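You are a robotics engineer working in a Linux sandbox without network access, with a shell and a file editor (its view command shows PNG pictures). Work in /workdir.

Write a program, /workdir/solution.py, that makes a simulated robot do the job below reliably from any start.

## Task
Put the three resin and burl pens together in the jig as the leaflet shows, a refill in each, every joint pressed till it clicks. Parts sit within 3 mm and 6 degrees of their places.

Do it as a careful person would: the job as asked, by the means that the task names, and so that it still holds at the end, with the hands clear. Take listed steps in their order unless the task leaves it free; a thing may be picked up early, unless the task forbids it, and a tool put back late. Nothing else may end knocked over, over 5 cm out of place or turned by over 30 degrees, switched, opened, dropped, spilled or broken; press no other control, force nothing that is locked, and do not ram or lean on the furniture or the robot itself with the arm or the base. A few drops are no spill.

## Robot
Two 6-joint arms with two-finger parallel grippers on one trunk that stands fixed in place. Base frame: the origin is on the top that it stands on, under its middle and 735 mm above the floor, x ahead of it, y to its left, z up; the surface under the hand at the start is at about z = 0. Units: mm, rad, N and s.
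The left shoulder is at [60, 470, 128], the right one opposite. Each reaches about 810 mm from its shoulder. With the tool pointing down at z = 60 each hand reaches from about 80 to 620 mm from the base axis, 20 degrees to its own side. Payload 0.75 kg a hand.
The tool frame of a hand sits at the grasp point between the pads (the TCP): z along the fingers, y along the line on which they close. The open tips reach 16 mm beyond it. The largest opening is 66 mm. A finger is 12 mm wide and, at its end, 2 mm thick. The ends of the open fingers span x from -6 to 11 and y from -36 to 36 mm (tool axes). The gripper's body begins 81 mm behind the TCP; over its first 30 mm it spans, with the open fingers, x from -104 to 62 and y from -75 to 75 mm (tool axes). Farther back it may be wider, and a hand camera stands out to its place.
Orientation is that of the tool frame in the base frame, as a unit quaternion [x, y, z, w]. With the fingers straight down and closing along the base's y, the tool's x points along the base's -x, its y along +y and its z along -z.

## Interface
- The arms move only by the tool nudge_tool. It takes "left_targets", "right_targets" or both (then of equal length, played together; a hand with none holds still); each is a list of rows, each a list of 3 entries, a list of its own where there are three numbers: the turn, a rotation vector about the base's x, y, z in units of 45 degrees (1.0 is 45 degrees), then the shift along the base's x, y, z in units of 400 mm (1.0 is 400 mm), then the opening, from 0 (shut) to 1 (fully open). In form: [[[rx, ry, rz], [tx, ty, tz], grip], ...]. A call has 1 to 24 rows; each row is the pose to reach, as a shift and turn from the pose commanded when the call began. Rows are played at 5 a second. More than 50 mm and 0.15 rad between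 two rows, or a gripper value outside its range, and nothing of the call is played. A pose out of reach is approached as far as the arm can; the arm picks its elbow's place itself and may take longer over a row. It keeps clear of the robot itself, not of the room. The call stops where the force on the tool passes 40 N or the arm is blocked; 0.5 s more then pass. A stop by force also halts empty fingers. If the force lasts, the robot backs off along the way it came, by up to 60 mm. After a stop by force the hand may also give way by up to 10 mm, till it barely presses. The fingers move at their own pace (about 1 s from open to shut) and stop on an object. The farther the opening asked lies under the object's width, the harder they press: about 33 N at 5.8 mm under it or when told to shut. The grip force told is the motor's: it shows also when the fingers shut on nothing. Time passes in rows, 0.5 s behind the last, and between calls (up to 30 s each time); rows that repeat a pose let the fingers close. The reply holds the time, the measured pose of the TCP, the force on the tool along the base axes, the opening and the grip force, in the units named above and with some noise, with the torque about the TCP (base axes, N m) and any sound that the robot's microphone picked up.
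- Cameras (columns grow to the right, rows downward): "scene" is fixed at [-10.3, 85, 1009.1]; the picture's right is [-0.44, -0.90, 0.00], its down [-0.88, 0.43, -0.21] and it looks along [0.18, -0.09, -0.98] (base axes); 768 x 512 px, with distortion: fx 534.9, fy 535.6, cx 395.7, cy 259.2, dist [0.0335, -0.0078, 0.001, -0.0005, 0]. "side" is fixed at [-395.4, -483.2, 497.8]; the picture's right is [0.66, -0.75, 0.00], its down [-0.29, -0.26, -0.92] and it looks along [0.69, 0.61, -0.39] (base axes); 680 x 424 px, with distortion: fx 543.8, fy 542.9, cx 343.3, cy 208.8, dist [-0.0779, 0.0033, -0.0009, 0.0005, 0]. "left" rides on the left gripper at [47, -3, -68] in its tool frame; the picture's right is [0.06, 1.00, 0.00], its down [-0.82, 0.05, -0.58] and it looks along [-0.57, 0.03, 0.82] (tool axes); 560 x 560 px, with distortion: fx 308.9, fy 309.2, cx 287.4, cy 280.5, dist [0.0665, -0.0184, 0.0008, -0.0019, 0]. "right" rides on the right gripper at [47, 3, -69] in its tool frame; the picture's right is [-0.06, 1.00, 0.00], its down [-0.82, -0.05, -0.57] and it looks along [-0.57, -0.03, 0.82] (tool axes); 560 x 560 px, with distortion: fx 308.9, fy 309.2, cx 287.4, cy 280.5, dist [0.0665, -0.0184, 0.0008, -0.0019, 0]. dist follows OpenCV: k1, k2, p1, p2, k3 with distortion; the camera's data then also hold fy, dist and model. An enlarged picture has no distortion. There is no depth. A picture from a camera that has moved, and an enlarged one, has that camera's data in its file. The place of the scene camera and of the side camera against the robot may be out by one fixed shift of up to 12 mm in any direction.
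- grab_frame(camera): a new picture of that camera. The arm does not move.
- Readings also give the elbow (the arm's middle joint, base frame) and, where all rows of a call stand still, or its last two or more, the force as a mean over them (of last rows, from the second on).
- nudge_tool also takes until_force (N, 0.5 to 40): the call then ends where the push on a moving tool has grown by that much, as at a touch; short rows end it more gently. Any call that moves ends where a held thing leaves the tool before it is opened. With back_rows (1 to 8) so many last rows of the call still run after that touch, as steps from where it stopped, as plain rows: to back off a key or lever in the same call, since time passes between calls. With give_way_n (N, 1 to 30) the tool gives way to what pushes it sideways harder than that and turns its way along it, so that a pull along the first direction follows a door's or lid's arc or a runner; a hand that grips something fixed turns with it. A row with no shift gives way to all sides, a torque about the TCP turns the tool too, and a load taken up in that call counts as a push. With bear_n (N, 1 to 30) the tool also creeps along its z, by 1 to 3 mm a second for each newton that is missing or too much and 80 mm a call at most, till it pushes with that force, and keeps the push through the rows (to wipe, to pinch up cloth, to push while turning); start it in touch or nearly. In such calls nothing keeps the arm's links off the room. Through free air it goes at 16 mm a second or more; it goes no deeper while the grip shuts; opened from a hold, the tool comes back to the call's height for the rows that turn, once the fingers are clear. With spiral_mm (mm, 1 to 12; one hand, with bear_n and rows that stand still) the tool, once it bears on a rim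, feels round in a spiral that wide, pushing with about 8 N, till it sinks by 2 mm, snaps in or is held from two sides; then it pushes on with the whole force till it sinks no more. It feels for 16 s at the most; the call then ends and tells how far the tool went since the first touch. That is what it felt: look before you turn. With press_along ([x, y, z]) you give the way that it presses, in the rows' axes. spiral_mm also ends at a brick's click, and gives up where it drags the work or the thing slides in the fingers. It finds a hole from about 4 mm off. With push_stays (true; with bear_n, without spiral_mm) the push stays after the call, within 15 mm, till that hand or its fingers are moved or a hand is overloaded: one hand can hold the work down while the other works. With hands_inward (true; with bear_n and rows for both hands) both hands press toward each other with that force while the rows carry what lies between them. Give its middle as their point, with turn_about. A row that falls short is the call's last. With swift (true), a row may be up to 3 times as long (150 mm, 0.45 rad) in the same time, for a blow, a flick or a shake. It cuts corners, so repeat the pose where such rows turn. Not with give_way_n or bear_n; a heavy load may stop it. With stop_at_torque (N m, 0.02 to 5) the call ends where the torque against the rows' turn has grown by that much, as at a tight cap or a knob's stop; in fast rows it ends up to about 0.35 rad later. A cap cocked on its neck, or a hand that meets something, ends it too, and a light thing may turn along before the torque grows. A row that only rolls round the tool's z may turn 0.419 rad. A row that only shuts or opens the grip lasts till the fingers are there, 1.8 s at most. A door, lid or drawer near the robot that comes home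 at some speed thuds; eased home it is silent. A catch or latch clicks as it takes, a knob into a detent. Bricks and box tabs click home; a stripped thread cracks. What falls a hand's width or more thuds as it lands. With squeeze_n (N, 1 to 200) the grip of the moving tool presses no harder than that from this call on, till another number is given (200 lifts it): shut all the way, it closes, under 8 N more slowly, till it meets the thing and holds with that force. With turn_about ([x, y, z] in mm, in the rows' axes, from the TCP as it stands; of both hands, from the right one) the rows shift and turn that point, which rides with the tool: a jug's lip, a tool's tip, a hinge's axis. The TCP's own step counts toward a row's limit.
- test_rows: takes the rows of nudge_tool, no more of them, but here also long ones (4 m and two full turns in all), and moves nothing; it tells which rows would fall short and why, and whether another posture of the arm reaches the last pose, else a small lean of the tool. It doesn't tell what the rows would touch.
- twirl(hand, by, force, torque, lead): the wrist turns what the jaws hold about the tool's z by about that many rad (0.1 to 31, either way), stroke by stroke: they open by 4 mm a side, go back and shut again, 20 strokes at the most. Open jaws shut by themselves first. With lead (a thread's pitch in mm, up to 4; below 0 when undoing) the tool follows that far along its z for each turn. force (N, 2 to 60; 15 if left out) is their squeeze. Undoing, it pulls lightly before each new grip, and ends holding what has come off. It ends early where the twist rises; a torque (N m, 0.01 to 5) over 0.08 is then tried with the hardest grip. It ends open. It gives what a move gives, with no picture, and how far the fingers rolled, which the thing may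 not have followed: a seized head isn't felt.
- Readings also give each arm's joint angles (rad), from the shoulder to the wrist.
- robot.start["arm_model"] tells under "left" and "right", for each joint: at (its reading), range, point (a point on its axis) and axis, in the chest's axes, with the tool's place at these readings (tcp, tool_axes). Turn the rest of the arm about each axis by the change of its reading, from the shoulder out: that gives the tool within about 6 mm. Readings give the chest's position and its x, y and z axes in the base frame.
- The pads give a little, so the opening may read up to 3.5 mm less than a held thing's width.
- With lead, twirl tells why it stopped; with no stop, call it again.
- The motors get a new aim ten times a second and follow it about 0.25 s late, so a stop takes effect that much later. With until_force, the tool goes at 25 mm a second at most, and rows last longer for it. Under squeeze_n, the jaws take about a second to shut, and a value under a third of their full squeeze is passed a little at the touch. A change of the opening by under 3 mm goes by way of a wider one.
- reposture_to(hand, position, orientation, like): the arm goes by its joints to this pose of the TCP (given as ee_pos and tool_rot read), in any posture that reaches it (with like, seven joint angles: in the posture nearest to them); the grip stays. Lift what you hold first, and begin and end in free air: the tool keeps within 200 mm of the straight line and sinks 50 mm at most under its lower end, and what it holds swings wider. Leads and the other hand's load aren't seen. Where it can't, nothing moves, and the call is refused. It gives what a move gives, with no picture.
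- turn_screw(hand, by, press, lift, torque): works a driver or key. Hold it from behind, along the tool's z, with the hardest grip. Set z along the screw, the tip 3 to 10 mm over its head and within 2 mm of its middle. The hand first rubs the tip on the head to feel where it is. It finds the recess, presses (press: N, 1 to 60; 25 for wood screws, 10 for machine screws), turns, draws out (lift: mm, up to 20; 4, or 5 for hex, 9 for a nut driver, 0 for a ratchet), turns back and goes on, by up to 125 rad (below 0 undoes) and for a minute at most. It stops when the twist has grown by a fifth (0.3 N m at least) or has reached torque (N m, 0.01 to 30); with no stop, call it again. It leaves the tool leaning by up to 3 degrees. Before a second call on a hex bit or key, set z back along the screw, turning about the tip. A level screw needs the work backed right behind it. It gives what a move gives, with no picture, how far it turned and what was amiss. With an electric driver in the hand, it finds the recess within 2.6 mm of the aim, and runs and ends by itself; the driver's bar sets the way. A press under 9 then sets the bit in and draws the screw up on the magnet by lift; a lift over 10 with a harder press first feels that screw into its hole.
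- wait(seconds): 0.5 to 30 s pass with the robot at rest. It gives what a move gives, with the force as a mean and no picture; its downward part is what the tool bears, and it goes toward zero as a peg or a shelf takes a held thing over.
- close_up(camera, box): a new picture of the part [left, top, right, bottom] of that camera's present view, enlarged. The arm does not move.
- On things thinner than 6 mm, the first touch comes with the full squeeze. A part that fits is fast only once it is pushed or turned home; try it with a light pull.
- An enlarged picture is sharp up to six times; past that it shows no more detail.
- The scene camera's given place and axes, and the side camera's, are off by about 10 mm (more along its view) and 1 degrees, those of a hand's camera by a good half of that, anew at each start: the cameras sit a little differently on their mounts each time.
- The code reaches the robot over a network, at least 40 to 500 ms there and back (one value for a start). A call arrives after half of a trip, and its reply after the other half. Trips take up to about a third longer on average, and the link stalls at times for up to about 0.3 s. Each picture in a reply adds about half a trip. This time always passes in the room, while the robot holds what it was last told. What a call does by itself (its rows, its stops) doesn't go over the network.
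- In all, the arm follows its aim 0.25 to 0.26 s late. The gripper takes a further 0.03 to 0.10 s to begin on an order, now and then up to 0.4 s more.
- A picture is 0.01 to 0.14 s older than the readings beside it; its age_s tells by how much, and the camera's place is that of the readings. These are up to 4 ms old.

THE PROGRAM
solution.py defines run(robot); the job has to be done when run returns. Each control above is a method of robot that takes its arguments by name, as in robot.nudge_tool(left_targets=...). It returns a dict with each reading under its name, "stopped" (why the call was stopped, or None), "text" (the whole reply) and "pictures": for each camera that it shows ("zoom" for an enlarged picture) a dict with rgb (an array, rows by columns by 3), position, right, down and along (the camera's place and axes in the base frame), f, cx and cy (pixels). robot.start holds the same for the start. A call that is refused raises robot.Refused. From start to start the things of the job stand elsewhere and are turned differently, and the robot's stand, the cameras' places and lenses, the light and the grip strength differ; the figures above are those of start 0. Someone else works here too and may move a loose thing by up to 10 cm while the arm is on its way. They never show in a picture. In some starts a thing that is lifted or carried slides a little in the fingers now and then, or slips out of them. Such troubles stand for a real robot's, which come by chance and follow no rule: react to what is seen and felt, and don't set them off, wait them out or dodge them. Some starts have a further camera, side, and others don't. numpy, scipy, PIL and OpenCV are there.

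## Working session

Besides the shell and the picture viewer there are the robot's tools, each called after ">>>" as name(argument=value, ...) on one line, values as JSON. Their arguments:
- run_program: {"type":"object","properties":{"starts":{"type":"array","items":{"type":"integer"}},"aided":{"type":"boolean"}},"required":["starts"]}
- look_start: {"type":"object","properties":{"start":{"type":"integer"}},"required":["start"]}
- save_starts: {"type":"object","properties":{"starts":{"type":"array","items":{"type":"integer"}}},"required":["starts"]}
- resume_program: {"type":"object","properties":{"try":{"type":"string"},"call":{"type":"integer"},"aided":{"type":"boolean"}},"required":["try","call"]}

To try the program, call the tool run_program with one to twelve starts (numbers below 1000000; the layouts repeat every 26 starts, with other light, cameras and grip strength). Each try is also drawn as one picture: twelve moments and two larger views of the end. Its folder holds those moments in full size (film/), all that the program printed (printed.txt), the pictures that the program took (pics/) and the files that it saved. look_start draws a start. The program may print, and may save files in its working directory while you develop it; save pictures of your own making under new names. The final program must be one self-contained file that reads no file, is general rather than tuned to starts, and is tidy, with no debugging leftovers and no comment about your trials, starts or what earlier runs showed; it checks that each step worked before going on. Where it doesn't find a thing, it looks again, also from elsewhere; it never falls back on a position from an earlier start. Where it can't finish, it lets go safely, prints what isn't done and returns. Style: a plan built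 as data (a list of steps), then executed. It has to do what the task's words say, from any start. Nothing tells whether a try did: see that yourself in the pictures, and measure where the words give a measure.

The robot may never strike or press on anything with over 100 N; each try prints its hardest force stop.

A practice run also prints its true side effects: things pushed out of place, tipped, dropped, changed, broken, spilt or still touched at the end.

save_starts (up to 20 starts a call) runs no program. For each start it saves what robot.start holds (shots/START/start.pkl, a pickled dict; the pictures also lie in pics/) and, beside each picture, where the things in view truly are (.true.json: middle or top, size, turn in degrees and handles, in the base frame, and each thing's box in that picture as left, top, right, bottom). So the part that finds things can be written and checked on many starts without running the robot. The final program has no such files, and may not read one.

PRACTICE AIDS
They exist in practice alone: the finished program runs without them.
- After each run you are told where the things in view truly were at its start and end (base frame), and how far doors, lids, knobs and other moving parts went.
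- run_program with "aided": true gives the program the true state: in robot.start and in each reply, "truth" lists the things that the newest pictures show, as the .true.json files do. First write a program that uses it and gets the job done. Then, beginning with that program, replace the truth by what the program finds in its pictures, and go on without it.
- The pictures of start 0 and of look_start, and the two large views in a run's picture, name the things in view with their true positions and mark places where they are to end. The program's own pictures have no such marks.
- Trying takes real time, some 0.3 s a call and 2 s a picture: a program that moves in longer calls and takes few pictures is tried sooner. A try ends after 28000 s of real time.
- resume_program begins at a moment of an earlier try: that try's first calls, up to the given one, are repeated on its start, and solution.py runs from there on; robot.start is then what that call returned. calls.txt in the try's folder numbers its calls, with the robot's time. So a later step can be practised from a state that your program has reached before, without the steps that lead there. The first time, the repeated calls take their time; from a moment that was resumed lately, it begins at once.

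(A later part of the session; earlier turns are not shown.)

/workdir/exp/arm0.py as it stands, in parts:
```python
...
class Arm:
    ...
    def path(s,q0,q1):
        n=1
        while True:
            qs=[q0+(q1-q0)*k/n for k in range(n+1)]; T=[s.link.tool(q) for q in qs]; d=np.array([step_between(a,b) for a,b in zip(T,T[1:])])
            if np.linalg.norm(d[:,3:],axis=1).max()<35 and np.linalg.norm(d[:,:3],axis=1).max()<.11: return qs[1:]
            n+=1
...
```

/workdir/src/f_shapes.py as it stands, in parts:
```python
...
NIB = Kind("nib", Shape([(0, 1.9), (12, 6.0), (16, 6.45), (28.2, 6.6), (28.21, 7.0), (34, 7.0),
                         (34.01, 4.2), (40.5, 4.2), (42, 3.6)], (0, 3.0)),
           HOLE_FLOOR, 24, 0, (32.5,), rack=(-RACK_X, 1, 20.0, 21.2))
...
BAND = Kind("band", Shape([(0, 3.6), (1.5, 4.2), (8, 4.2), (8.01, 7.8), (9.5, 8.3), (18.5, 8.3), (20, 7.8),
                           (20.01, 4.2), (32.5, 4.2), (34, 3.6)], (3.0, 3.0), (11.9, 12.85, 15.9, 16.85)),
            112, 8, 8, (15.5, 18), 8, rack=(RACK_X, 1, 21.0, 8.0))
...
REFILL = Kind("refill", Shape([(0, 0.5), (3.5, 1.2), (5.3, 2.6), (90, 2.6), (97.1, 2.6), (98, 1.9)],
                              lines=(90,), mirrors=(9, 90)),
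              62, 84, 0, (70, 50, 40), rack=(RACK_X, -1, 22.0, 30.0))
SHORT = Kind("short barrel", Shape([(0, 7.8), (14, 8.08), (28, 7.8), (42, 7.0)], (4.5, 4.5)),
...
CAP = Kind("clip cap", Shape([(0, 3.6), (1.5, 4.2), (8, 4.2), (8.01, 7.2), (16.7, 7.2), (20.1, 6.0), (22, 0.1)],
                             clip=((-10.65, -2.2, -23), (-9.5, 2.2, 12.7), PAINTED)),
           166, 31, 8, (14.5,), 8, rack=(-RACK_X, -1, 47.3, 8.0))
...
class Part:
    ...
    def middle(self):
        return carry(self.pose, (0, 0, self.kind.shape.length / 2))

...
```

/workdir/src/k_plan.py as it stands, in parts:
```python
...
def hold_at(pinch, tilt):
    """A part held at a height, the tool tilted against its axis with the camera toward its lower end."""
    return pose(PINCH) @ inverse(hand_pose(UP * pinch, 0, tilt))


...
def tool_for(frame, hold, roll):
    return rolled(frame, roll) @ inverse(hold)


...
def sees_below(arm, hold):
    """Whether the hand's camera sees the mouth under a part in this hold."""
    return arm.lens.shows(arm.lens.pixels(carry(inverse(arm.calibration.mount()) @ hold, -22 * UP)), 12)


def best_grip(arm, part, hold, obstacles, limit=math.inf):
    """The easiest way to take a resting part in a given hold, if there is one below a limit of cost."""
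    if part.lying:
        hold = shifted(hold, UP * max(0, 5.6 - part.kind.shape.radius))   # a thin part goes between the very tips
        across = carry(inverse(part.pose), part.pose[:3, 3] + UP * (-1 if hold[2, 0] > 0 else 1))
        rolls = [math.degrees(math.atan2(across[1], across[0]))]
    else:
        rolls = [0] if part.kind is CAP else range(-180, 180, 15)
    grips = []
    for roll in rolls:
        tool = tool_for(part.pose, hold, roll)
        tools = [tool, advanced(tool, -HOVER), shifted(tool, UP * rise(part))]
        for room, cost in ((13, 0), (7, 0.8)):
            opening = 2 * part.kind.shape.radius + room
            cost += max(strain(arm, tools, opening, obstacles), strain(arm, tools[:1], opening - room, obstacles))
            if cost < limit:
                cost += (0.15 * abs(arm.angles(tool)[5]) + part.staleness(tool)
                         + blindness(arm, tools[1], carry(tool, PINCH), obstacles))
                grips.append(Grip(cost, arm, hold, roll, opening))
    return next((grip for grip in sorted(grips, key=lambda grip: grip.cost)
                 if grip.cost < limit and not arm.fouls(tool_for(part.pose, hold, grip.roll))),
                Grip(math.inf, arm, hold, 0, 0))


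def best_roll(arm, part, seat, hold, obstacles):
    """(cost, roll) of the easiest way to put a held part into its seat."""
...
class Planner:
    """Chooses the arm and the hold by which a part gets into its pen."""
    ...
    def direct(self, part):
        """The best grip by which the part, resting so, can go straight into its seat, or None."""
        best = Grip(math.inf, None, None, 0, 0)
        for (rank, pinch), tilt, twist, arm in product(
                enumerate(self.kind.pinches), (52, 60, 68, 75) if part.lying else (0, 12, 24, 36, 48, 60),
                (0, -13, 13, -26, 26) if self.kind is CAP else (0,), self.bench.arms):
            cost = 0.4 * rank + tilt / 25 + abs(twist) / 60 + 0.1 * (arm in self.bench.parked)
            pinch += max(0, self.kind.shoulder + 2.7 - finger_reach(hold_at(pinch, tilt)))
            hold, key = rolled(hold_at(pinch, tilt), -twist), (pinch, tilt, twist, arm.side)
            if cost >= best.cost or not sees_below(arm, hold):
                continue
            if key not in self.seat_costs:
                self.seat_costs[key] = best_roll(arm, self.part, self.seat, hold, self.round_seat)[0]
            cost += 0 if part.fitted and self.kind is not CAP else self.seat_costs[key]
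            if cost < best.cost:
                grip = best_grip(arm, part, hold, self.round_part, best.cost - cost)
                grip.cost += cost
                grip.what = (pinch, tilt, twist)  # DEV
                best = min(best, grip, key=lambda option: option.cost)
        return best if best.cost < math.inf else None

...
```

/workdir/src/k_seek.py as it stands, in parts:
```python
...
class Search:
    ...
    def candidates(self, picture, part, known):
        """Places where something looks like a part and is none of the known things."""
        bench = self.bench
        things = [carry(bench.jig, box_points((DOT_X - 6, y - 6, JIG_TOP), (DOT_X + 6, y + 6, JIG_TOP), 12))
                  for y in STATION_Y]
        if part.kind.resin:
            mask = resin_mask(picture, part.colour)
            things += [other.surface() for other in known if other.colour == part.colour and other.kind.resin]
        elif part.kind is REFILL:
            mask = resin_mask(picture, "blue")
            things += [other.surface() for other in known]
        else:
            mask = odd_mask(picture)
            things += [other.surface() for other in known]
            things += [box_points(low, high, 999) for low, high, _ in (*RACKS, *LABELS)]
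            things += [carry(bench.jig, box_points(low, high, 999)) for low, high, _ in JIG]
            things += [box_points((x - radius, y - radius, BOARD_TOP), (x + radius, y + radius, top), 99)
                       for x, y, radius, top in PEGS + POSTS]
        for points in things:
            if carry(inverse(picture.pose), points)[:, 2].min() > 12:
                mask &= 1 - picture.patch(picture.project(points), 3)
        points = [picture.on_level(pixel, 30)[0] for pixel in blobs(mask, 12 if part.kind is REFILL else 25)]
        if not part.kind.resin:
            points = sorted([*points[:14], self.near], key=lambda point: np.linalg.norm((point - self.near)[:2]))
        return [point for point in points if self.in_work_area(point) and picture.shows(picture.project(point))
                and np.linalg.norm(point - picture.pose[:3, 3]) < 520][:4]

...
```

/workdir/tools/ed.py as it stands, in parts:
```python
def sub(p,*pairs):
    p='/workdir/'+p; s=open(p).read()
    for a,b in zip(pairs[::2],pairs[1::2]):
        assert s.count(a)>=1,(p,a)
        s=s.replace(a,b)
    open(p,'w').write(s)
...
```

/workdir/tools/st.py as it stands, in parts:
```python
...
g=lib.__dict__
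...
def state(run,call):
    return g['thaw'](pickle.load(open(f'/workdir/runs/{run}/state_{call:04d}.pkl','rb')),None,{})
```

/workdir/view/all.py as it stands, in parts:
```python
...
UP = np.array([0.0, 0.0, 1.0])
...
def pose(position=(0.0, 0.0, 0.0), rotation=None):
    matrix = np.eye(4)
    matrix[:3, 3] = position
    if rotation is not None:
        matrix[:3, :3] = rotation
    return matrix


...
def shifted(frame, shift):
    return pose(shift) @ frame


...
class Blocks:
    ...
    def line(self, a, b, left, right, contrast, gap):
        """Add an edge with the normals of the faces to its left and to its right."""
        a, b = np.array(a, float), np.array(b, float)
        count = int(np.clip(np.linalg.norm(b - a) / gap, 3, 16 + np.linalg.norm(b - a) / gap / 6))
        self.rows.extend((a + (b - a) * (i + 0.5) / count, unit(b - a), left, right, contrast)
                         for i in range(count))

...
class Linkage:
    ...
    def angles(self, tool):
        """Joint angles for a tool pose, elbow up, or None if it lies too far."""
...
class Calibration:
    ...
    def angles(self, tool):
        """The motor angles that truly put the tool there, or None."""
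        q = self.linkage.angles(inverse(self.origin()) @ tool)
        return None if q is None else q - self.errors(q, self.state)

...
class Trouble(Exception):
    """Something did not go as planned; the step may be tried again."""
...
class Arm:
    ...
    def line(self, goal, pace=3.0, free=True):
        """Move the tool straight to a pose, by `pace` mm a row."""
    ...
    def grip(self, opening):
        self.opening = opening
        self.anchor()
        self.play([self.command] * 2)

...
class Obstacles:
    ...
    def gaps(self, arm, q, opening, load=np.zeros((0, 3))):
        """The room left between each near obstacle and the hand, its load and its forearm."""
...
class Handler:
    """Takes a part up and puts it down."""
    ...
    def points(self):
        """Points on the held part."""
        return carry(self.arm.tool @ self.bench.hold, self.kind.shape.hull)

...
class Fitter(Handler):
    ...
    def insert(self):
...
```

```bash
cd /workdir && python3 - <<'E'
import sys; sys.path.insert(0,'tools')
from ed import *
sub('src/f_shapes.py','(70, 50, 40), rack','(70, 50, 40, 29), rack')
sub('src/k_plan.py','(52, 60, 68, 75) if part.lying','(52, 60, 68, 75, 82, 90) if part.lying')
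sub('src/k_seek.py',"""            points = sorted([*points[:14], self.near], key=lambda point: np.linalg.norm((point - self.near)[:2]))
""","""            points = sorted((point for point in (*points[:14], self.near * (1, 1, 0) + 30 * UP) if abs(point[1]) < 380),
                            key=lambda point: np.linalg.norm((point - self.near)[:2]))
""")
E
cat > tools/t28.py <<'E'
import sys,re,time; sys.path.insert(0,'/workdir/tools')
from st import *
import lib
for s in (1,2):
    run=f'051_start{s}'; c=int(sorted(glob.glob(f'runs/{run}/state_*'))[-2][-8:-4]); b=state(run,c)
    for a in b.arms: a.fouls=lambda tool:False; a.lens.hidden=np.zeros((560,560),np.uint8)
    part=b.part(REFILL,'red'); print(s,c,part.middle.round(1),part.pose[:3,2].round(2))
    P=Planner(b,part,'red'); g=P.direct(part); print(g and (g.cost,g.what,g.arm.side))
    for arm in b.arms[1:]:
      for pinch in (40,29):
        for tilt in (60,68,75,82,90):
            hold=hold_at(pinch,tilt); h=shifted(hold,UP*3.0); tool=tool_for(part.pose,h,180 if hold[2,0]>0 else 0); q=arm.angles(tool)
            print('  ',pinch,tilt,'below',sees_below(arm,hold),'seat',round(best_roll(arm,part,P.seat,hold,P.round_seat)[0],1),'gap',None if q is None else [float(P.round_part.gaps(arm,q,o).min().round(1)) for o in (5,12)],'cost',round(best_grip(arm,part,hold,P.round_part).cost,1))
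E
python3 tools/t28.py
```

```text
1 363 [  41.3 -269.7   20.5] [-0.08 -1.   -0.  ]
None
   40 60 below True seat 0.1 gap [-24.9, -24.9] cost inf
   40 68 below True seat 0.1 gap [-8.4, -8.4] cost inf
   40 75 below False seat 0.1 gap [-3.6, -3.8] cost inf
   40 82 below False seat 0.1 gap [-1.8, -4.1] cost inf
   40 90 below False seat 0.2 gap [-3.3, -6.0] cost inf
   29 60 below True seat 0.1 gap [-14.3, -14.3] cost inf
   29 68 below True seat 0.1 gap [-7.9, -6.9] cost inf
   29 75 below True seat 0.1 gap [-7.1, -7.1] cost inf
   29 82 below True seat 0.1 gap [-6.0, -6.1] cost inf
   29 90 below True seat 0.2 gap [-7.2, -7.2] cost inf
2 314 [  14.6 -229.1   20.6] [ 0.32 -0.95 -0.  ]
None
   40 60 below True seat 0.2 gap [-4.2, -4.2] cost inf
   40 68 below False seat 0.1 gap [-6.3, -6.3] cost inf
   40 75 below False seat 0.1 gap [0.2, 0.2] cost inf
   40 82 below False seat 0.1 gap [0.9, 0.9] cost 3.5
   40 90 below False seat 0.1 gap [-0.5, -0.9] cost inf
   29 60 below True seat 0.2 gap [-5.8, -5.8] cost inf
   29 68 below True seat 0.1 gap [-2.7, -3.1] cost inf
   29 75 below True seat 0.1 gap [-3.4, -2.9] cost inf
   29 82 below True seat 0.1 gap [-3.8, -2.8] cost inf
   29 90 below True seat 0.1 gap [-3.0, -2.8] cost inf
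```

```bash
cd /workdir && python3 - <<'E'
import sys; sys.path.insert(0,'tools')
from ed import *
sub('src/f_shapes.py','(70, 50, 40, 29), rack','(70, 50, 40), rack')
sub('src/k_plan.py','(52, 60, 68, 75, 82, 90) if part.lying','(52, 60, 68, 75) if part.lying',
"        hold = shifted(hold, UP * max(0, 5.6 - part.kind.shape.radius))   # a thin part goes between the very tips\n","")
E
cat > exp/drop2.py <<'E'
_lift = Handler.lift
DROPPED = {}
RNG = np.random.default_rng()
def lift(self):
    n = DROPPED[self.kind.name] = DROPPED.get(self.kind.name, 0) + 1
    if n == 1 and self.kind in (CAP, REFILL, BAND, NIB):
        self.arm.line(shifted(self.arm.tool, UP * 19), 2.5, free=False)
    else:
        _lift(self)
        if not (n == 2 and self.kind is CAP and self.part.racked): return
        self.arm.line(shifted(self.arm.tool, np.r_[RNG.uniform(10, 45), RNG.uniform(-30, 30), 5]), 5, free=False)
    print("DROP", self.part, (self.arm.tool @ self.bench.hold)[:3, 3])
    self.arm.grip(30)
    self.arm.line(shifted(self.arm.tool, UP * 6), 2.5, free=False)
    raise Trouble("dropped")
PLAN = [step for step in PLAN if step[2] == "red"]
ATTEMPTS = 5
Handler.lift = lift
E
python3 tools/mk.py exp/drop2.py
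```

```text
(no output)
```

>>> run_program(starts=[0,1,2,4])

```text
start 0: the program ran to its end; ended at 440 s after 241 calls; force stops 0; side effects: none; picture: runs/052_start0/film.png
truly, at the start (base frame, mm): gold nib middle [217.0, 185.0, 41.0], turned -90.0 degrees; ink refill middle [363.0, -136.0, 71.0], turned -90.0 degrees; silver nib middle [217.0, 237.0, 41.0], turned -90.0 degrees; ink refill middle [364.0, -188.0, 71.0], turned -90.0 degrees; black nib middle [217.0, 289.0, 41.0], turned -90.0 degrees; ink refill middle [364.0, -239.0, 71.0], turned -90.0 degrees; long teal barrel middle [118.0, 171.0, 29.0], turned -33.0 degrees; gold band middle [363.0, 289.0, 38.0], turned -90.0 degrees; short teal barrel middle [410.0, -177.0, 39.0], turned 100.0 degrees; gold clip cap middle [215.0, -187.0, 46.0], turned -90.0 degrees; long red barrel middle [422.0, 290.0, 47.0], turned 25.0 degrees; silver band middle [363.0, 185.0, 38.0], turned -90.0 degrees; short red barrel middle [279.0, -313.0, 21.0], turned 137.0 degrees; silver clip cap middle [215.0, -239.0, 46.0], turned -90.0 degrees; long purple barrel middle [167.0, 58.0, 29.0], turned -35.0 degrees; black band middle [363.0, 237.0, 38.0], turned -90.0 degrees
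truly, at the end (base frame, mm): gold nib middle [217.0, 185.0, 41.0], turned -90.0 degrees; ink refill middle [362.0, -136.0, 71.0], turned -90.0 degrees; silver nib middle [271.0, 25.0, 49.0], turned -134.0 degrees; ink refill middle [354.0, -53.0, 21.0], turned -121.0 degrees; black nib middle [217.0, 289.0, 41.0], turned -90.0 degrees; ink refill middle [364.0, -239.0, 71.0], turned -90.0 degrees; long teal barrel middle [118.0, 171.0, 29.0], turned -33.0 degrees; gold band middle [363.0, 289.0, 38.0], turned -90.0 degrees; short teal barrel middle [410.0, -177.0, 39.0], turned 100.0 degrees; gold clip cap middle [215.0, -187.0, 46.0], turned -90.0 degrees; long red barrel middle [271.0, 25.0, 91.0], turned -2.0 degrees; silver band middle [271.0, 25.0, 129.0], turned -136.0 degrees; short red barrel middle [279.0, -313.0, 21.0], turned 137.0 degrees; silver clip cap middle [215.0, -239.0, 46.0], turned -90.0 degrees; long purple barrel middle [167.0, 58.0, 29.0], turned -35.0 degrees; black band middle [363.0, 237.0, 38.0], turned -90.0 degrees
DROP silver nib [-73.7 211.9  38.8]
TROUBLE silver nib dropped
DROP silver band [ 72.3 160.7  37.3]
TROUBLE silver band dropped
DROP red refill [  73.2 -211.4   39.8]
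TROUBLE red refill dropped
TROUBLE red refill it sits badly in the fingers
TROUBLE red refill it sits badly in the fingers
TROUBLE red refill there is no way to take it
TROUBLE red refill there is no way to take it
Not done: the red pen, from its refill on (there is no way to take it).

start 1: the program ran to its end; ended at 591 s after 292 calls; force stops 0; side effects: none; picture: runs/052_start1/film.png
truly, at the start (base frame, mm): gold nib middle [217.0, -15.0, 41.0], turned -90.0 degrees; ink refill middle [363.0, -336.0, 71.0], turned -90.0 degrees; silver nib middle [217.0, 37.0, 41.0], turned -90.0 degrees; ink refill middle [364.0, -388.0, 71.0], turned -90.0 degrees; black nib middle [217.0, 89.0, 41.0], turned -90.0 degrees; ink refill middle [364.0, -439.0, 71.0], turned -90.0 degrees; long teal barrel middle [361.0, -237.0, 47.0], turned -101.0 degrees; gold band middle [363.0, 89.0, 38.0], turned -90.0 degrees; short teal barrel middle [185.0, -415.0, 39.0], turned -96.0 degrees; gold clip cap middle [215.0, -387.0, 46.0], turned -90.0 degrees; long red barrel middle [427.0, 114.0, 47.0], turned 81.0 degrees; silver band middle [363.0, -15.0, 38.0], turned -90.0 degrees; short red barrel middle [400.0, -71.0, 39.0], turned 71.0 degrees; silver clip cap middle [215.0, -439.0, 46.0], turned -90.0 degrees; long purple barrel middle [379.0, 162.0, 29.0], turned -177.0 degrees; black band middle [363.0, 37.0, 38.0], turned -90.0 degrees
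truly, at the end (base frame, mm): gold nib middle [217.0, -15.0, 41.0], turned -90.0 degrees; ink refill middle [361.0, -333.0, 71.0], turned -90.0 degrees; silver nib middle [271.0, -175.0, 49.0], turned -109.0 degrees; ink refill middle [363.0, -188.0, 21.0], turned -150.0 degrees; black nib middle [217.0, 89.0, 41.0], turned -90.0 degrees; ink refill middle [364.0, -440.0, 71.0], turned -90.0 degrees; long teal barrel middle [361.0, -237.0, 47.0], turned -101.0 degrees; gold band middle [363.0, 89.0, 38.0], turned -90.0 degrees; short teal barrel middle [185.0, -415.0, 39.0], turned -96.0 degrees; gold clip cap middle [215.0, -387.0, 46.0], turned -90.0 degrees; long red barrel middle [273.0, -173.0, 91.0], turned 35.0 degrees; silver band middle [274.0, -171.0, 129.0], turned -102.0 degrees; short red barrel middle [400.0, -71.0, 39.0], turned 71.0 degrees; silver clip cap middle [215.0, -439.0, 46.0], turned -90.0 degrees; long purple barrel middle [379.0, 162.0, 29.0], turned -177.0 degrees; black band middle [363.0, 37.0, 38.0], turned -90.0 degrees
DROP silver nib [-73.6 211.5  32.7]
TROUBLE silver nib dropped
DROP silver band [ 73.  159.6  32.7]
TROUBLE silver band dropped
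DROP red refill [  72.3 -211.6   41.5]
TROUBLE red refill dropped
TROUBLE red refill it slid in the fingers
TROUBLE red refill it sits badly in the fingers
TROUBLE red refill there is no way to take it
TROUBLE red refill there is no way to take it
Not done: the red pen, from its refill on (there is no way to take it).

start 2: the program ran to its end; ended at 1075 s after 607 calls; force stops 0; side effects: none; picture: runs/052_start2/film.png
truly, at the start (base frame, mm): gold nib middle [217.0, 85.0, 41.0], turned -90.0 degrees; ink refill middle [363.0, -236.0, 71.0], turned -90.0 degrees; silver nib middle [217.0, 137.0, 41.0], turned -90.0 degrees; ink refill middle [364.0, -288.0, 71.0], turned -90.0 degrees; black nib middle [217.0, 189.0, 41.0], turned -90.0 degrees; ink refill middle [364.0, -339.0, 71.0], turned -90.0 degrees; long teal barrel middle [389.0, -116.0, 47.0], turned 111.0 degrees; gold band middle [363.0, 189.0, 38.0], turned -90.0 degrees; short teal barrel middle [117.0, -137.0, 21.0], turned -164.0 degrees; gold clip cap middle [215.0, -287.0, 46.0], turned -90.0 degrees; long red barrel middle [350.0, 19.0, 47.0], turned 105.0 degrees; silver band middle [363.0, 85.0, 38.0], turned -90.0 degrees; short red barrel middle [124.0, -20.0, 21.0], turned 67.0 degrees; silver clip cap middle [215.0, -339.0, 46.0], turned -90.0 degrees; long purple barrel middle [395.0, 45.0, 47.0], turned -115.0 degrees; black band middle [363.0, 137.0, 38.0], turned -90.0 degrees
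truly, at the end (base frame, mm): gold nib middle [217.0, 85.0, 41.0], turned -90.0 degrees; ink refill middle [362.0, -236.0, 71.0], turned -90.0 degrees; silver nib middle [271.0, -74.0, 49.0], turned -80.0 degrees; ink refill middle [271.0, -75.0, 111.0], turned -56.0 degrees; black nib middle [217.0, 189.0, 41.0], turned -90.0 degrees; ink refill middle [364.0, -339.0, 71.0], turned -90.0 degrees; long teal barrel middle [389.0, -116.0, 47.0], turned 111.0 degrees; gold band middle [363.0, 189.0, 38.0], turned -90.0 degrees; short teal barrel middle [117.0, -137.0, 21.0], turned -164.0 degrees; gold clip cap middle [215.0, -287.0, 46.0], turned -90.0 degrees; long red barrel middle [271.0, -75.0, 91.0], turned 106.0 degrees; silver band middle [271.0, -75.0, 129.0], turned -61.0 degrees; short red barrel middle [271.0, -75.0, 152.0], turned 70.0 degrees; silver clip cap middle [328.0, -342.0, 27.0], turned -68.0 degrees; long purple barrel middle [395.0, 45.0, 47.0], turned -115.0 degrees; black band middle [363.0, 137.0, 38.0], turned -90.0 degrees
TROUBLE silver band dropped
DROP red refill [  72.3 -211.1   40.6]
TROUBLE red refill dropped
TROUBLE red short barrel its pen is not as it was
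DROP silver clip cap [ -73.3 -263.9   67. ]
TROUBLE silver clip cap dropped
DROP silver clip cap [ -38.8 -288.2   93.5]
TROUBLE silver clip cap dropped
TROUBLE silver clip cap it is not where it was
TROUBLE silver clip cap it is not where it was
TROUBLE silver clip cap it is not where it was
Not done: the red pen, from its clip cap on (it is not where it was).

start 4: the program ran to its end; ended at 426 s after 232 calls; force stops 0; side effects: pn band red is still touched; picture: runs/052_start4/film.png
truly, at the start (base frame, mm): gold nib middle [217.0, -15.0, 41.0], turned -90.0 degrees; ink refill middle [363.0, -336.0, 71.0], turned -90.0 degrees; silver nib middle [217.0, 37.0, 41.0], turned -90.0 degrees; ink refill middle [364.0, -388.0, 71.0], turned -90.0 degrees; black nib middle [217.0, 89.0, 41.0], turned -90.0 degrees; ink refill middle [364.0, -439.0, 71.0], turned -90.0 degrees; long teal barrel middle [159.0, -182.0, 29.0], turned 84.0 degrees; gold band middle [363.0, 89.0, 38.0], turned -90.0 degrees; short teal barrel middle [293.0, -364.0, 39.0], turned -96.0 degrees; gold clip cap middle [215.0, -387.0, 46.0], turned -90.0 degrees; long red barrel middle [264.0, 165.0, 29.0], turned 77.0 degrees; silver band middle [363.0, -15.0, 38.0], turned -90.0 degrees; short red barrel middle [144.0, -266.0, 21.0], turned 45.0 degrees; silver clip cap middle [215.0, -439.0, 46.0], turned -90.0 degrees; long purple barrel middle [360.0, -176.0, 47.0], turned 3.0 degrees; black band middle [363.0, 37.0, 38.0], turned -90.0 degrees
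truly, at the end (base frame, mm): gold nib middle [217.0, -15.0, 41.0], turned -90.0 degrees; ink refill middle [362.0, -336.0, 71.0], turned -90.0 degrees; silver nib middle [271.0, -175.0, 49.0], turned -80.0 degrees; ink refill middle [364.0, -388.0, 71.0], turned -90.0 degrees; black nib middle [217.0, 89.0, 41.0], turned -90.0 degrees; ink refill middle [364.0, -439.0, 71.0], turned -90.0 degrees; long teal barrel middle [159.0, -182.0, 29.0], turned 84.0 degrees; gold band middle [363.0, 89.0, 38.0], turned -90.0 degrees; short teal barrel middle [293.0, -364.0, 39.0], turned -96.0 degrees; gold clip cap middle [215.0, -387.0, 46.0], turned -90.0 degrees; long red barrel middle [267.0, -177.0, 91.0], turned 17.0 degrees; silver band middle [297.0, -534.0, 343.0], turned 12.0 degrees; short red barrel middle [144.0, -266.0, 21.0], turned 45.0 degrees; silver clip cap middle [215.0, -439.0, 46.0], turned -90.0 degrees; long purple barrel middle [360.0, -176.0, 47.0], turned 3.0 degrees; black band middle [363.0, 37.0, 38.0], turned -90.0 degrees
DROP silver nib [-74.  209.2  32.3]
TROUBLE silver nib dropped
DROP silver band [ 72.8 159.3  36. ]
TROUBLE silver band dropped
TROUBLE silver band it sits badly in the fingers
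TROUBLE silver band it slid in the fingers
TROUBLE silver band its pen is not as it was
TROUBLE silver band its pen is not as it was
Not done: the red pen, from its band on (its pen is not as it was).
```

```bash
cd /workdir; sed -n '/DROP silver band/,$p' runs/052_start4/out.txt | grep -v "settle\|bear" | cut -c1-170 | head -40; echo ======; grep -B8 "short barrel its pen" runs/052_start2/out.txt | cut -c1-170; echo =====;  sed -n '/DROP silver clip cap . -38/,$p' runs/052_start2/out.txt | grep -v "settle\|bear" | cut -c1-170 | head -40
```

```text
DROP silver band [ 72.8 159.3  36. ]
TROUBLE silver band dropped
== checkpoint 142 trouble cpu 27
== checkpoint 144 silver band fit cpu 27
   put roll 50 cost 0.0
   look 146 right 291/328 [ 0.1 -0.  -0.1] [ 0.  -0.2 -0.3]
   fit 147 held silver band 19/89 [ 30.3 -26.3 198.3] axis [ -9.3 -11.1] change [ 0.2 -2.6  0. ] [-1.   0.6 -3.4]
TROUBLE silver band it sits badly in the fingers
== checkpoint 147 trouble cpu 27
== checkpoint 149 silver band fit cpu 27
   put roll 50 cost 0.0
   look 151 right 292/323 [-0. -0. -0.] [-0.1  0.1 -0.1]
   fit 152 held silver band 45/99 [ 34.  -24.6 199.4] axis [-22.5 -25.8] change [ -0.2 -24.4  -0. ] [ 3.6  0.5 -3.5]
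   fit 152 jig 125/147 [-0.  -0.   0.2] axis [-0.  0.] -0.0
   fit 153 red long barrel 119/152 [-19.3   0.2  62.4] axis [-0.8  0.7] moved [-1.2 -0.3 -0.1]
   put roll 30 cost 0.12
   fit 155 held silver band 40/99 [-20.    0.2 139.6] axis [-0.8  1.1] change [-0.1 -0.  -0. ] [ 0. -0. -0.]
   fit 155 red long barrel 26/33 [-20.1  -0.4  62.4] axis [-1.8  0.1] moved [-1.8 -1.2 -0. ]
   aim 2.6 19.2 askew
   fit 159 held silver band 43/142 [-27.   -2.  123.5] axis [2.  0.8] change [ 0.4  1.7 -0. ] [-4.8  0.3 -2. ]
TROUBLE silver band it slid in the fingers
== checkpoint 159 trouble cpu 29
== checkpoint 166 silver band fit cpu 30
   look 169 right 105/119 [ 0.1 -0.  -0.1] [ 0.2 -0.3  0.3]
   fit 170 silver band 46/179 [100.7  79.5  31.5] axis [-32.9  41.6] moved [-5.   1.3  1.3]
   look 172 right 104/121 [ 0.  -0.   0.2] [-0.3  0.   0.3]
   spot silver band 0.53 [94.6 89.3 30. ] (array([98.6, 82.4, 26. ]), 90)
   spot silver band 0.52 [94.5 80.3 30. ] (array([98.5, 82.4, 25.9]), 90)
   spot silver band 0.17 [163.3  78.5  30. ] (array([186.1,  78.5,   8.5]), 90)
   spot silver band 0.27 [21.4 36.  30. ] (array([16.2, 34.1, 26.3]), 94)
   look 178 right 157/186 [-0.1 -0.1 -0. ] [-0.2  0.1 -0.1]
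   spot silver band 0.45 [94.6 89.3 30. ] (array([97.7, 82.8, 26.3]), 90)
   spot silver band 0.29 [96.  76.8 30. ] (array([100.7,  77.8,  26.3]), 92)
   spot silver band 0.14 [ 74.5 129.9  30. ] (array([ 77.6, 132.1,  26.3]), 90)
   spot silver band 0.0 [72.7  8.5 30. ] None
   look 185 right 80/105 [ 0.1 -0.  -0.1] [ 0.2 -0.2  0.2]
   spot silver band 0.55 [94.6 89.3 30. ] (array([98.9, 82.3, 25.9]), 91)
   spot silver band 0.55 [96.5 83.6 30. ] (array([98.9, 82.4, 25.9]), 91)
   spot silver band 0.1 [ 74.1 136.4  30. ] (array([ 78.7, 143. ,  46. ]), 0)
   spot silver band 0.14 [167.2  71.9  30. ] (array([186.2,  65.6,   8.7]), 89)
======
   dip [ 1.2  1.3 -8.6]
   fit 309 held red short barrel 78/82 [-14.7   8.1 150.8] axis [0.9 1.7] change [ 0. -0. -0.] [ 0.  0. -0.]
   fit 309 silver band 88/107 [-16.6   4.9 111.4] axis [1.8 3.8] moved [ 0.   0.4 -0. ]
   aim 9.5 5.6 askew
   settle 310 [-0.1  0.6 -2.3]
   settle 311 [ 0.3  0.1 -1.3]
   fit 312 held red short barrel 75/82 [-19.3  -0.1 151.6] axis [0.2 0.2] change [ 0.  0. -0.] [-0. -0.  0.]
   fit 312 silver band 25/89 [-18.2   1.2 111.7] axis [1.1 2.3] moved [-2.  -4.5  0.3]
TROUBLE red short barrel its pen is not as it was
=====
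DROP silver clip cap [ -38.8 -288.2   93.5]
TROUBLE silver clip cap dropped
== checkpoint 386 trouble cpu 70
== checkpoint 389 silver clip cap fit cpu 70
   look 392 right 313/346 [ 0.  0. -0.] [ 0.1 -0.1 -0.2]
   clip 13 0.55 0.24
   fit 393 silver clip cap 38/124 [ -69.6 -264.1   47.5] axis [0.4 0.3] moved [ 3.5 -0.4  0. ]
   look 395 right 206/220 [-0.  0.  0.] [0.  0.  0.2]
   spot silver clip cap 0.11 [ -38.  -288.4   30. ] (array([ -34. , -282.3,   25.2]), 90)
   spot silver clip cap 0.16 [ -37. -321.   30.] (array([ -36.2, -326.4,    7.2]), 90)
   spot silver clip cap 0.19 [ -71.8 -278.4   30. ] (array([ -75.4, -275.3,   25.2]), 89)
   spot silver clip cap 0.48 [  22.5 -274.7   30. ] (array([  28.3, -271.3,   25.8]), 90)
   look 401 right 441/494 [-0.  0.  0.] [0. 0. 0.]
   spot silver clip cap 0.14 [ -38.  -288.4   30. ] (array([ -39.2, -278.1,   25.4]), 91)
   spot silver clip cap 0.29 [ -71.2 -282.1   30. ] (array([ -74.7, -273.4,   25.1]), 90)
   spot silver clip cap 0.23 [ -18.7 -324.3   30. ] (array([ -11.6, -321.2,    7.2]), 89)
   spot silver clip cap 0.24 [  23.4 -279.3   30. ] (array([  27. , -274.7,   25.1]), 89)
   look 408 right 203/210 [ 0.1  0.  -0. ] [ 0.  -0.1  0.1]
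   spot silver clip cap 0.07 [ -38.  -288.4   30. ] (array([ -39.2, -282.8,   25.1]), 90)
   spot silver clip cap 0.22 [ -34.3 -317.7   30. ] (array([ -28.3, -334.2,    7.3]), 90)
   spot silver clip cap 0.21 [ -70.  -279.8   30. ] (array([ -71.4, -274.3,   25.2]), 91)
   spot silver clip cap 0.36 [  24.3 -274.    30. ] (array([  28.5, -272.3,   25.6]), 91)
   look 414 right 237/239 [-0.   0.   0.1] [-0.1  0.  -0. ]
   spot silver clip cap 0.15 [ -38.  -288.4   30. ] (array([ -32.3, -282.2,   25.2]), 90)
   spot silver clip cap 0.21 [ -71.7 -280.3   30. ] (array([ -75.9, -269.1,   25.1]), 88)
   spot silver clip cap 0.21 [ -25.  -323.9   30. ] (array([ -18.1, -326.3,    7.2]), 90)
   spot silver clip cap 0.29 [  23.9 -276.4   30. ] (array([  25.2, -275.5,   25.2]), 91)
   look 420 right 322/328 [-0.1 -0.   0. ] [-0.  -0.1 -0.4]
   spot silver clip cap 0.26 [ -38.  -288.4   30. ] (array([ -33.4, -305.2,   25.5]), 90)
   spot silver clip cap 0.58 [  24.5 -267.8   30. ] (array([  28.3, -273.7,   25.5]), 91)
   spot silver clip cap 0.34 [ -32.6 -109.5   30. ] (array([ -36.7, -102.5,   33.1]), 90)
   spot silver clip cap 0.0 [142.  -30.5  30. ] None
   take silver clip cap right None roll 76.91725152627271 cost 0.53
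   look 458 right 175/184 [-0.  0. -0.] [-0.   0.2  0.3]
   clip -162 0.1 0.0
   fit 459 silver clip cap 41/138 [  37.9 -266.8   26.6] axis [-52.7 -22.5] moved [-0.4  2.4  1. ]
TROUBLE silver clip cap it is not where it was
== checkpoint 459 trouble cpu 105
== checkpoint 461 silver clip cap fit cpu 105
   look 464 right 203/213 [ 0. -0. -0.] [ 0.  -0.1 -0. ]
```

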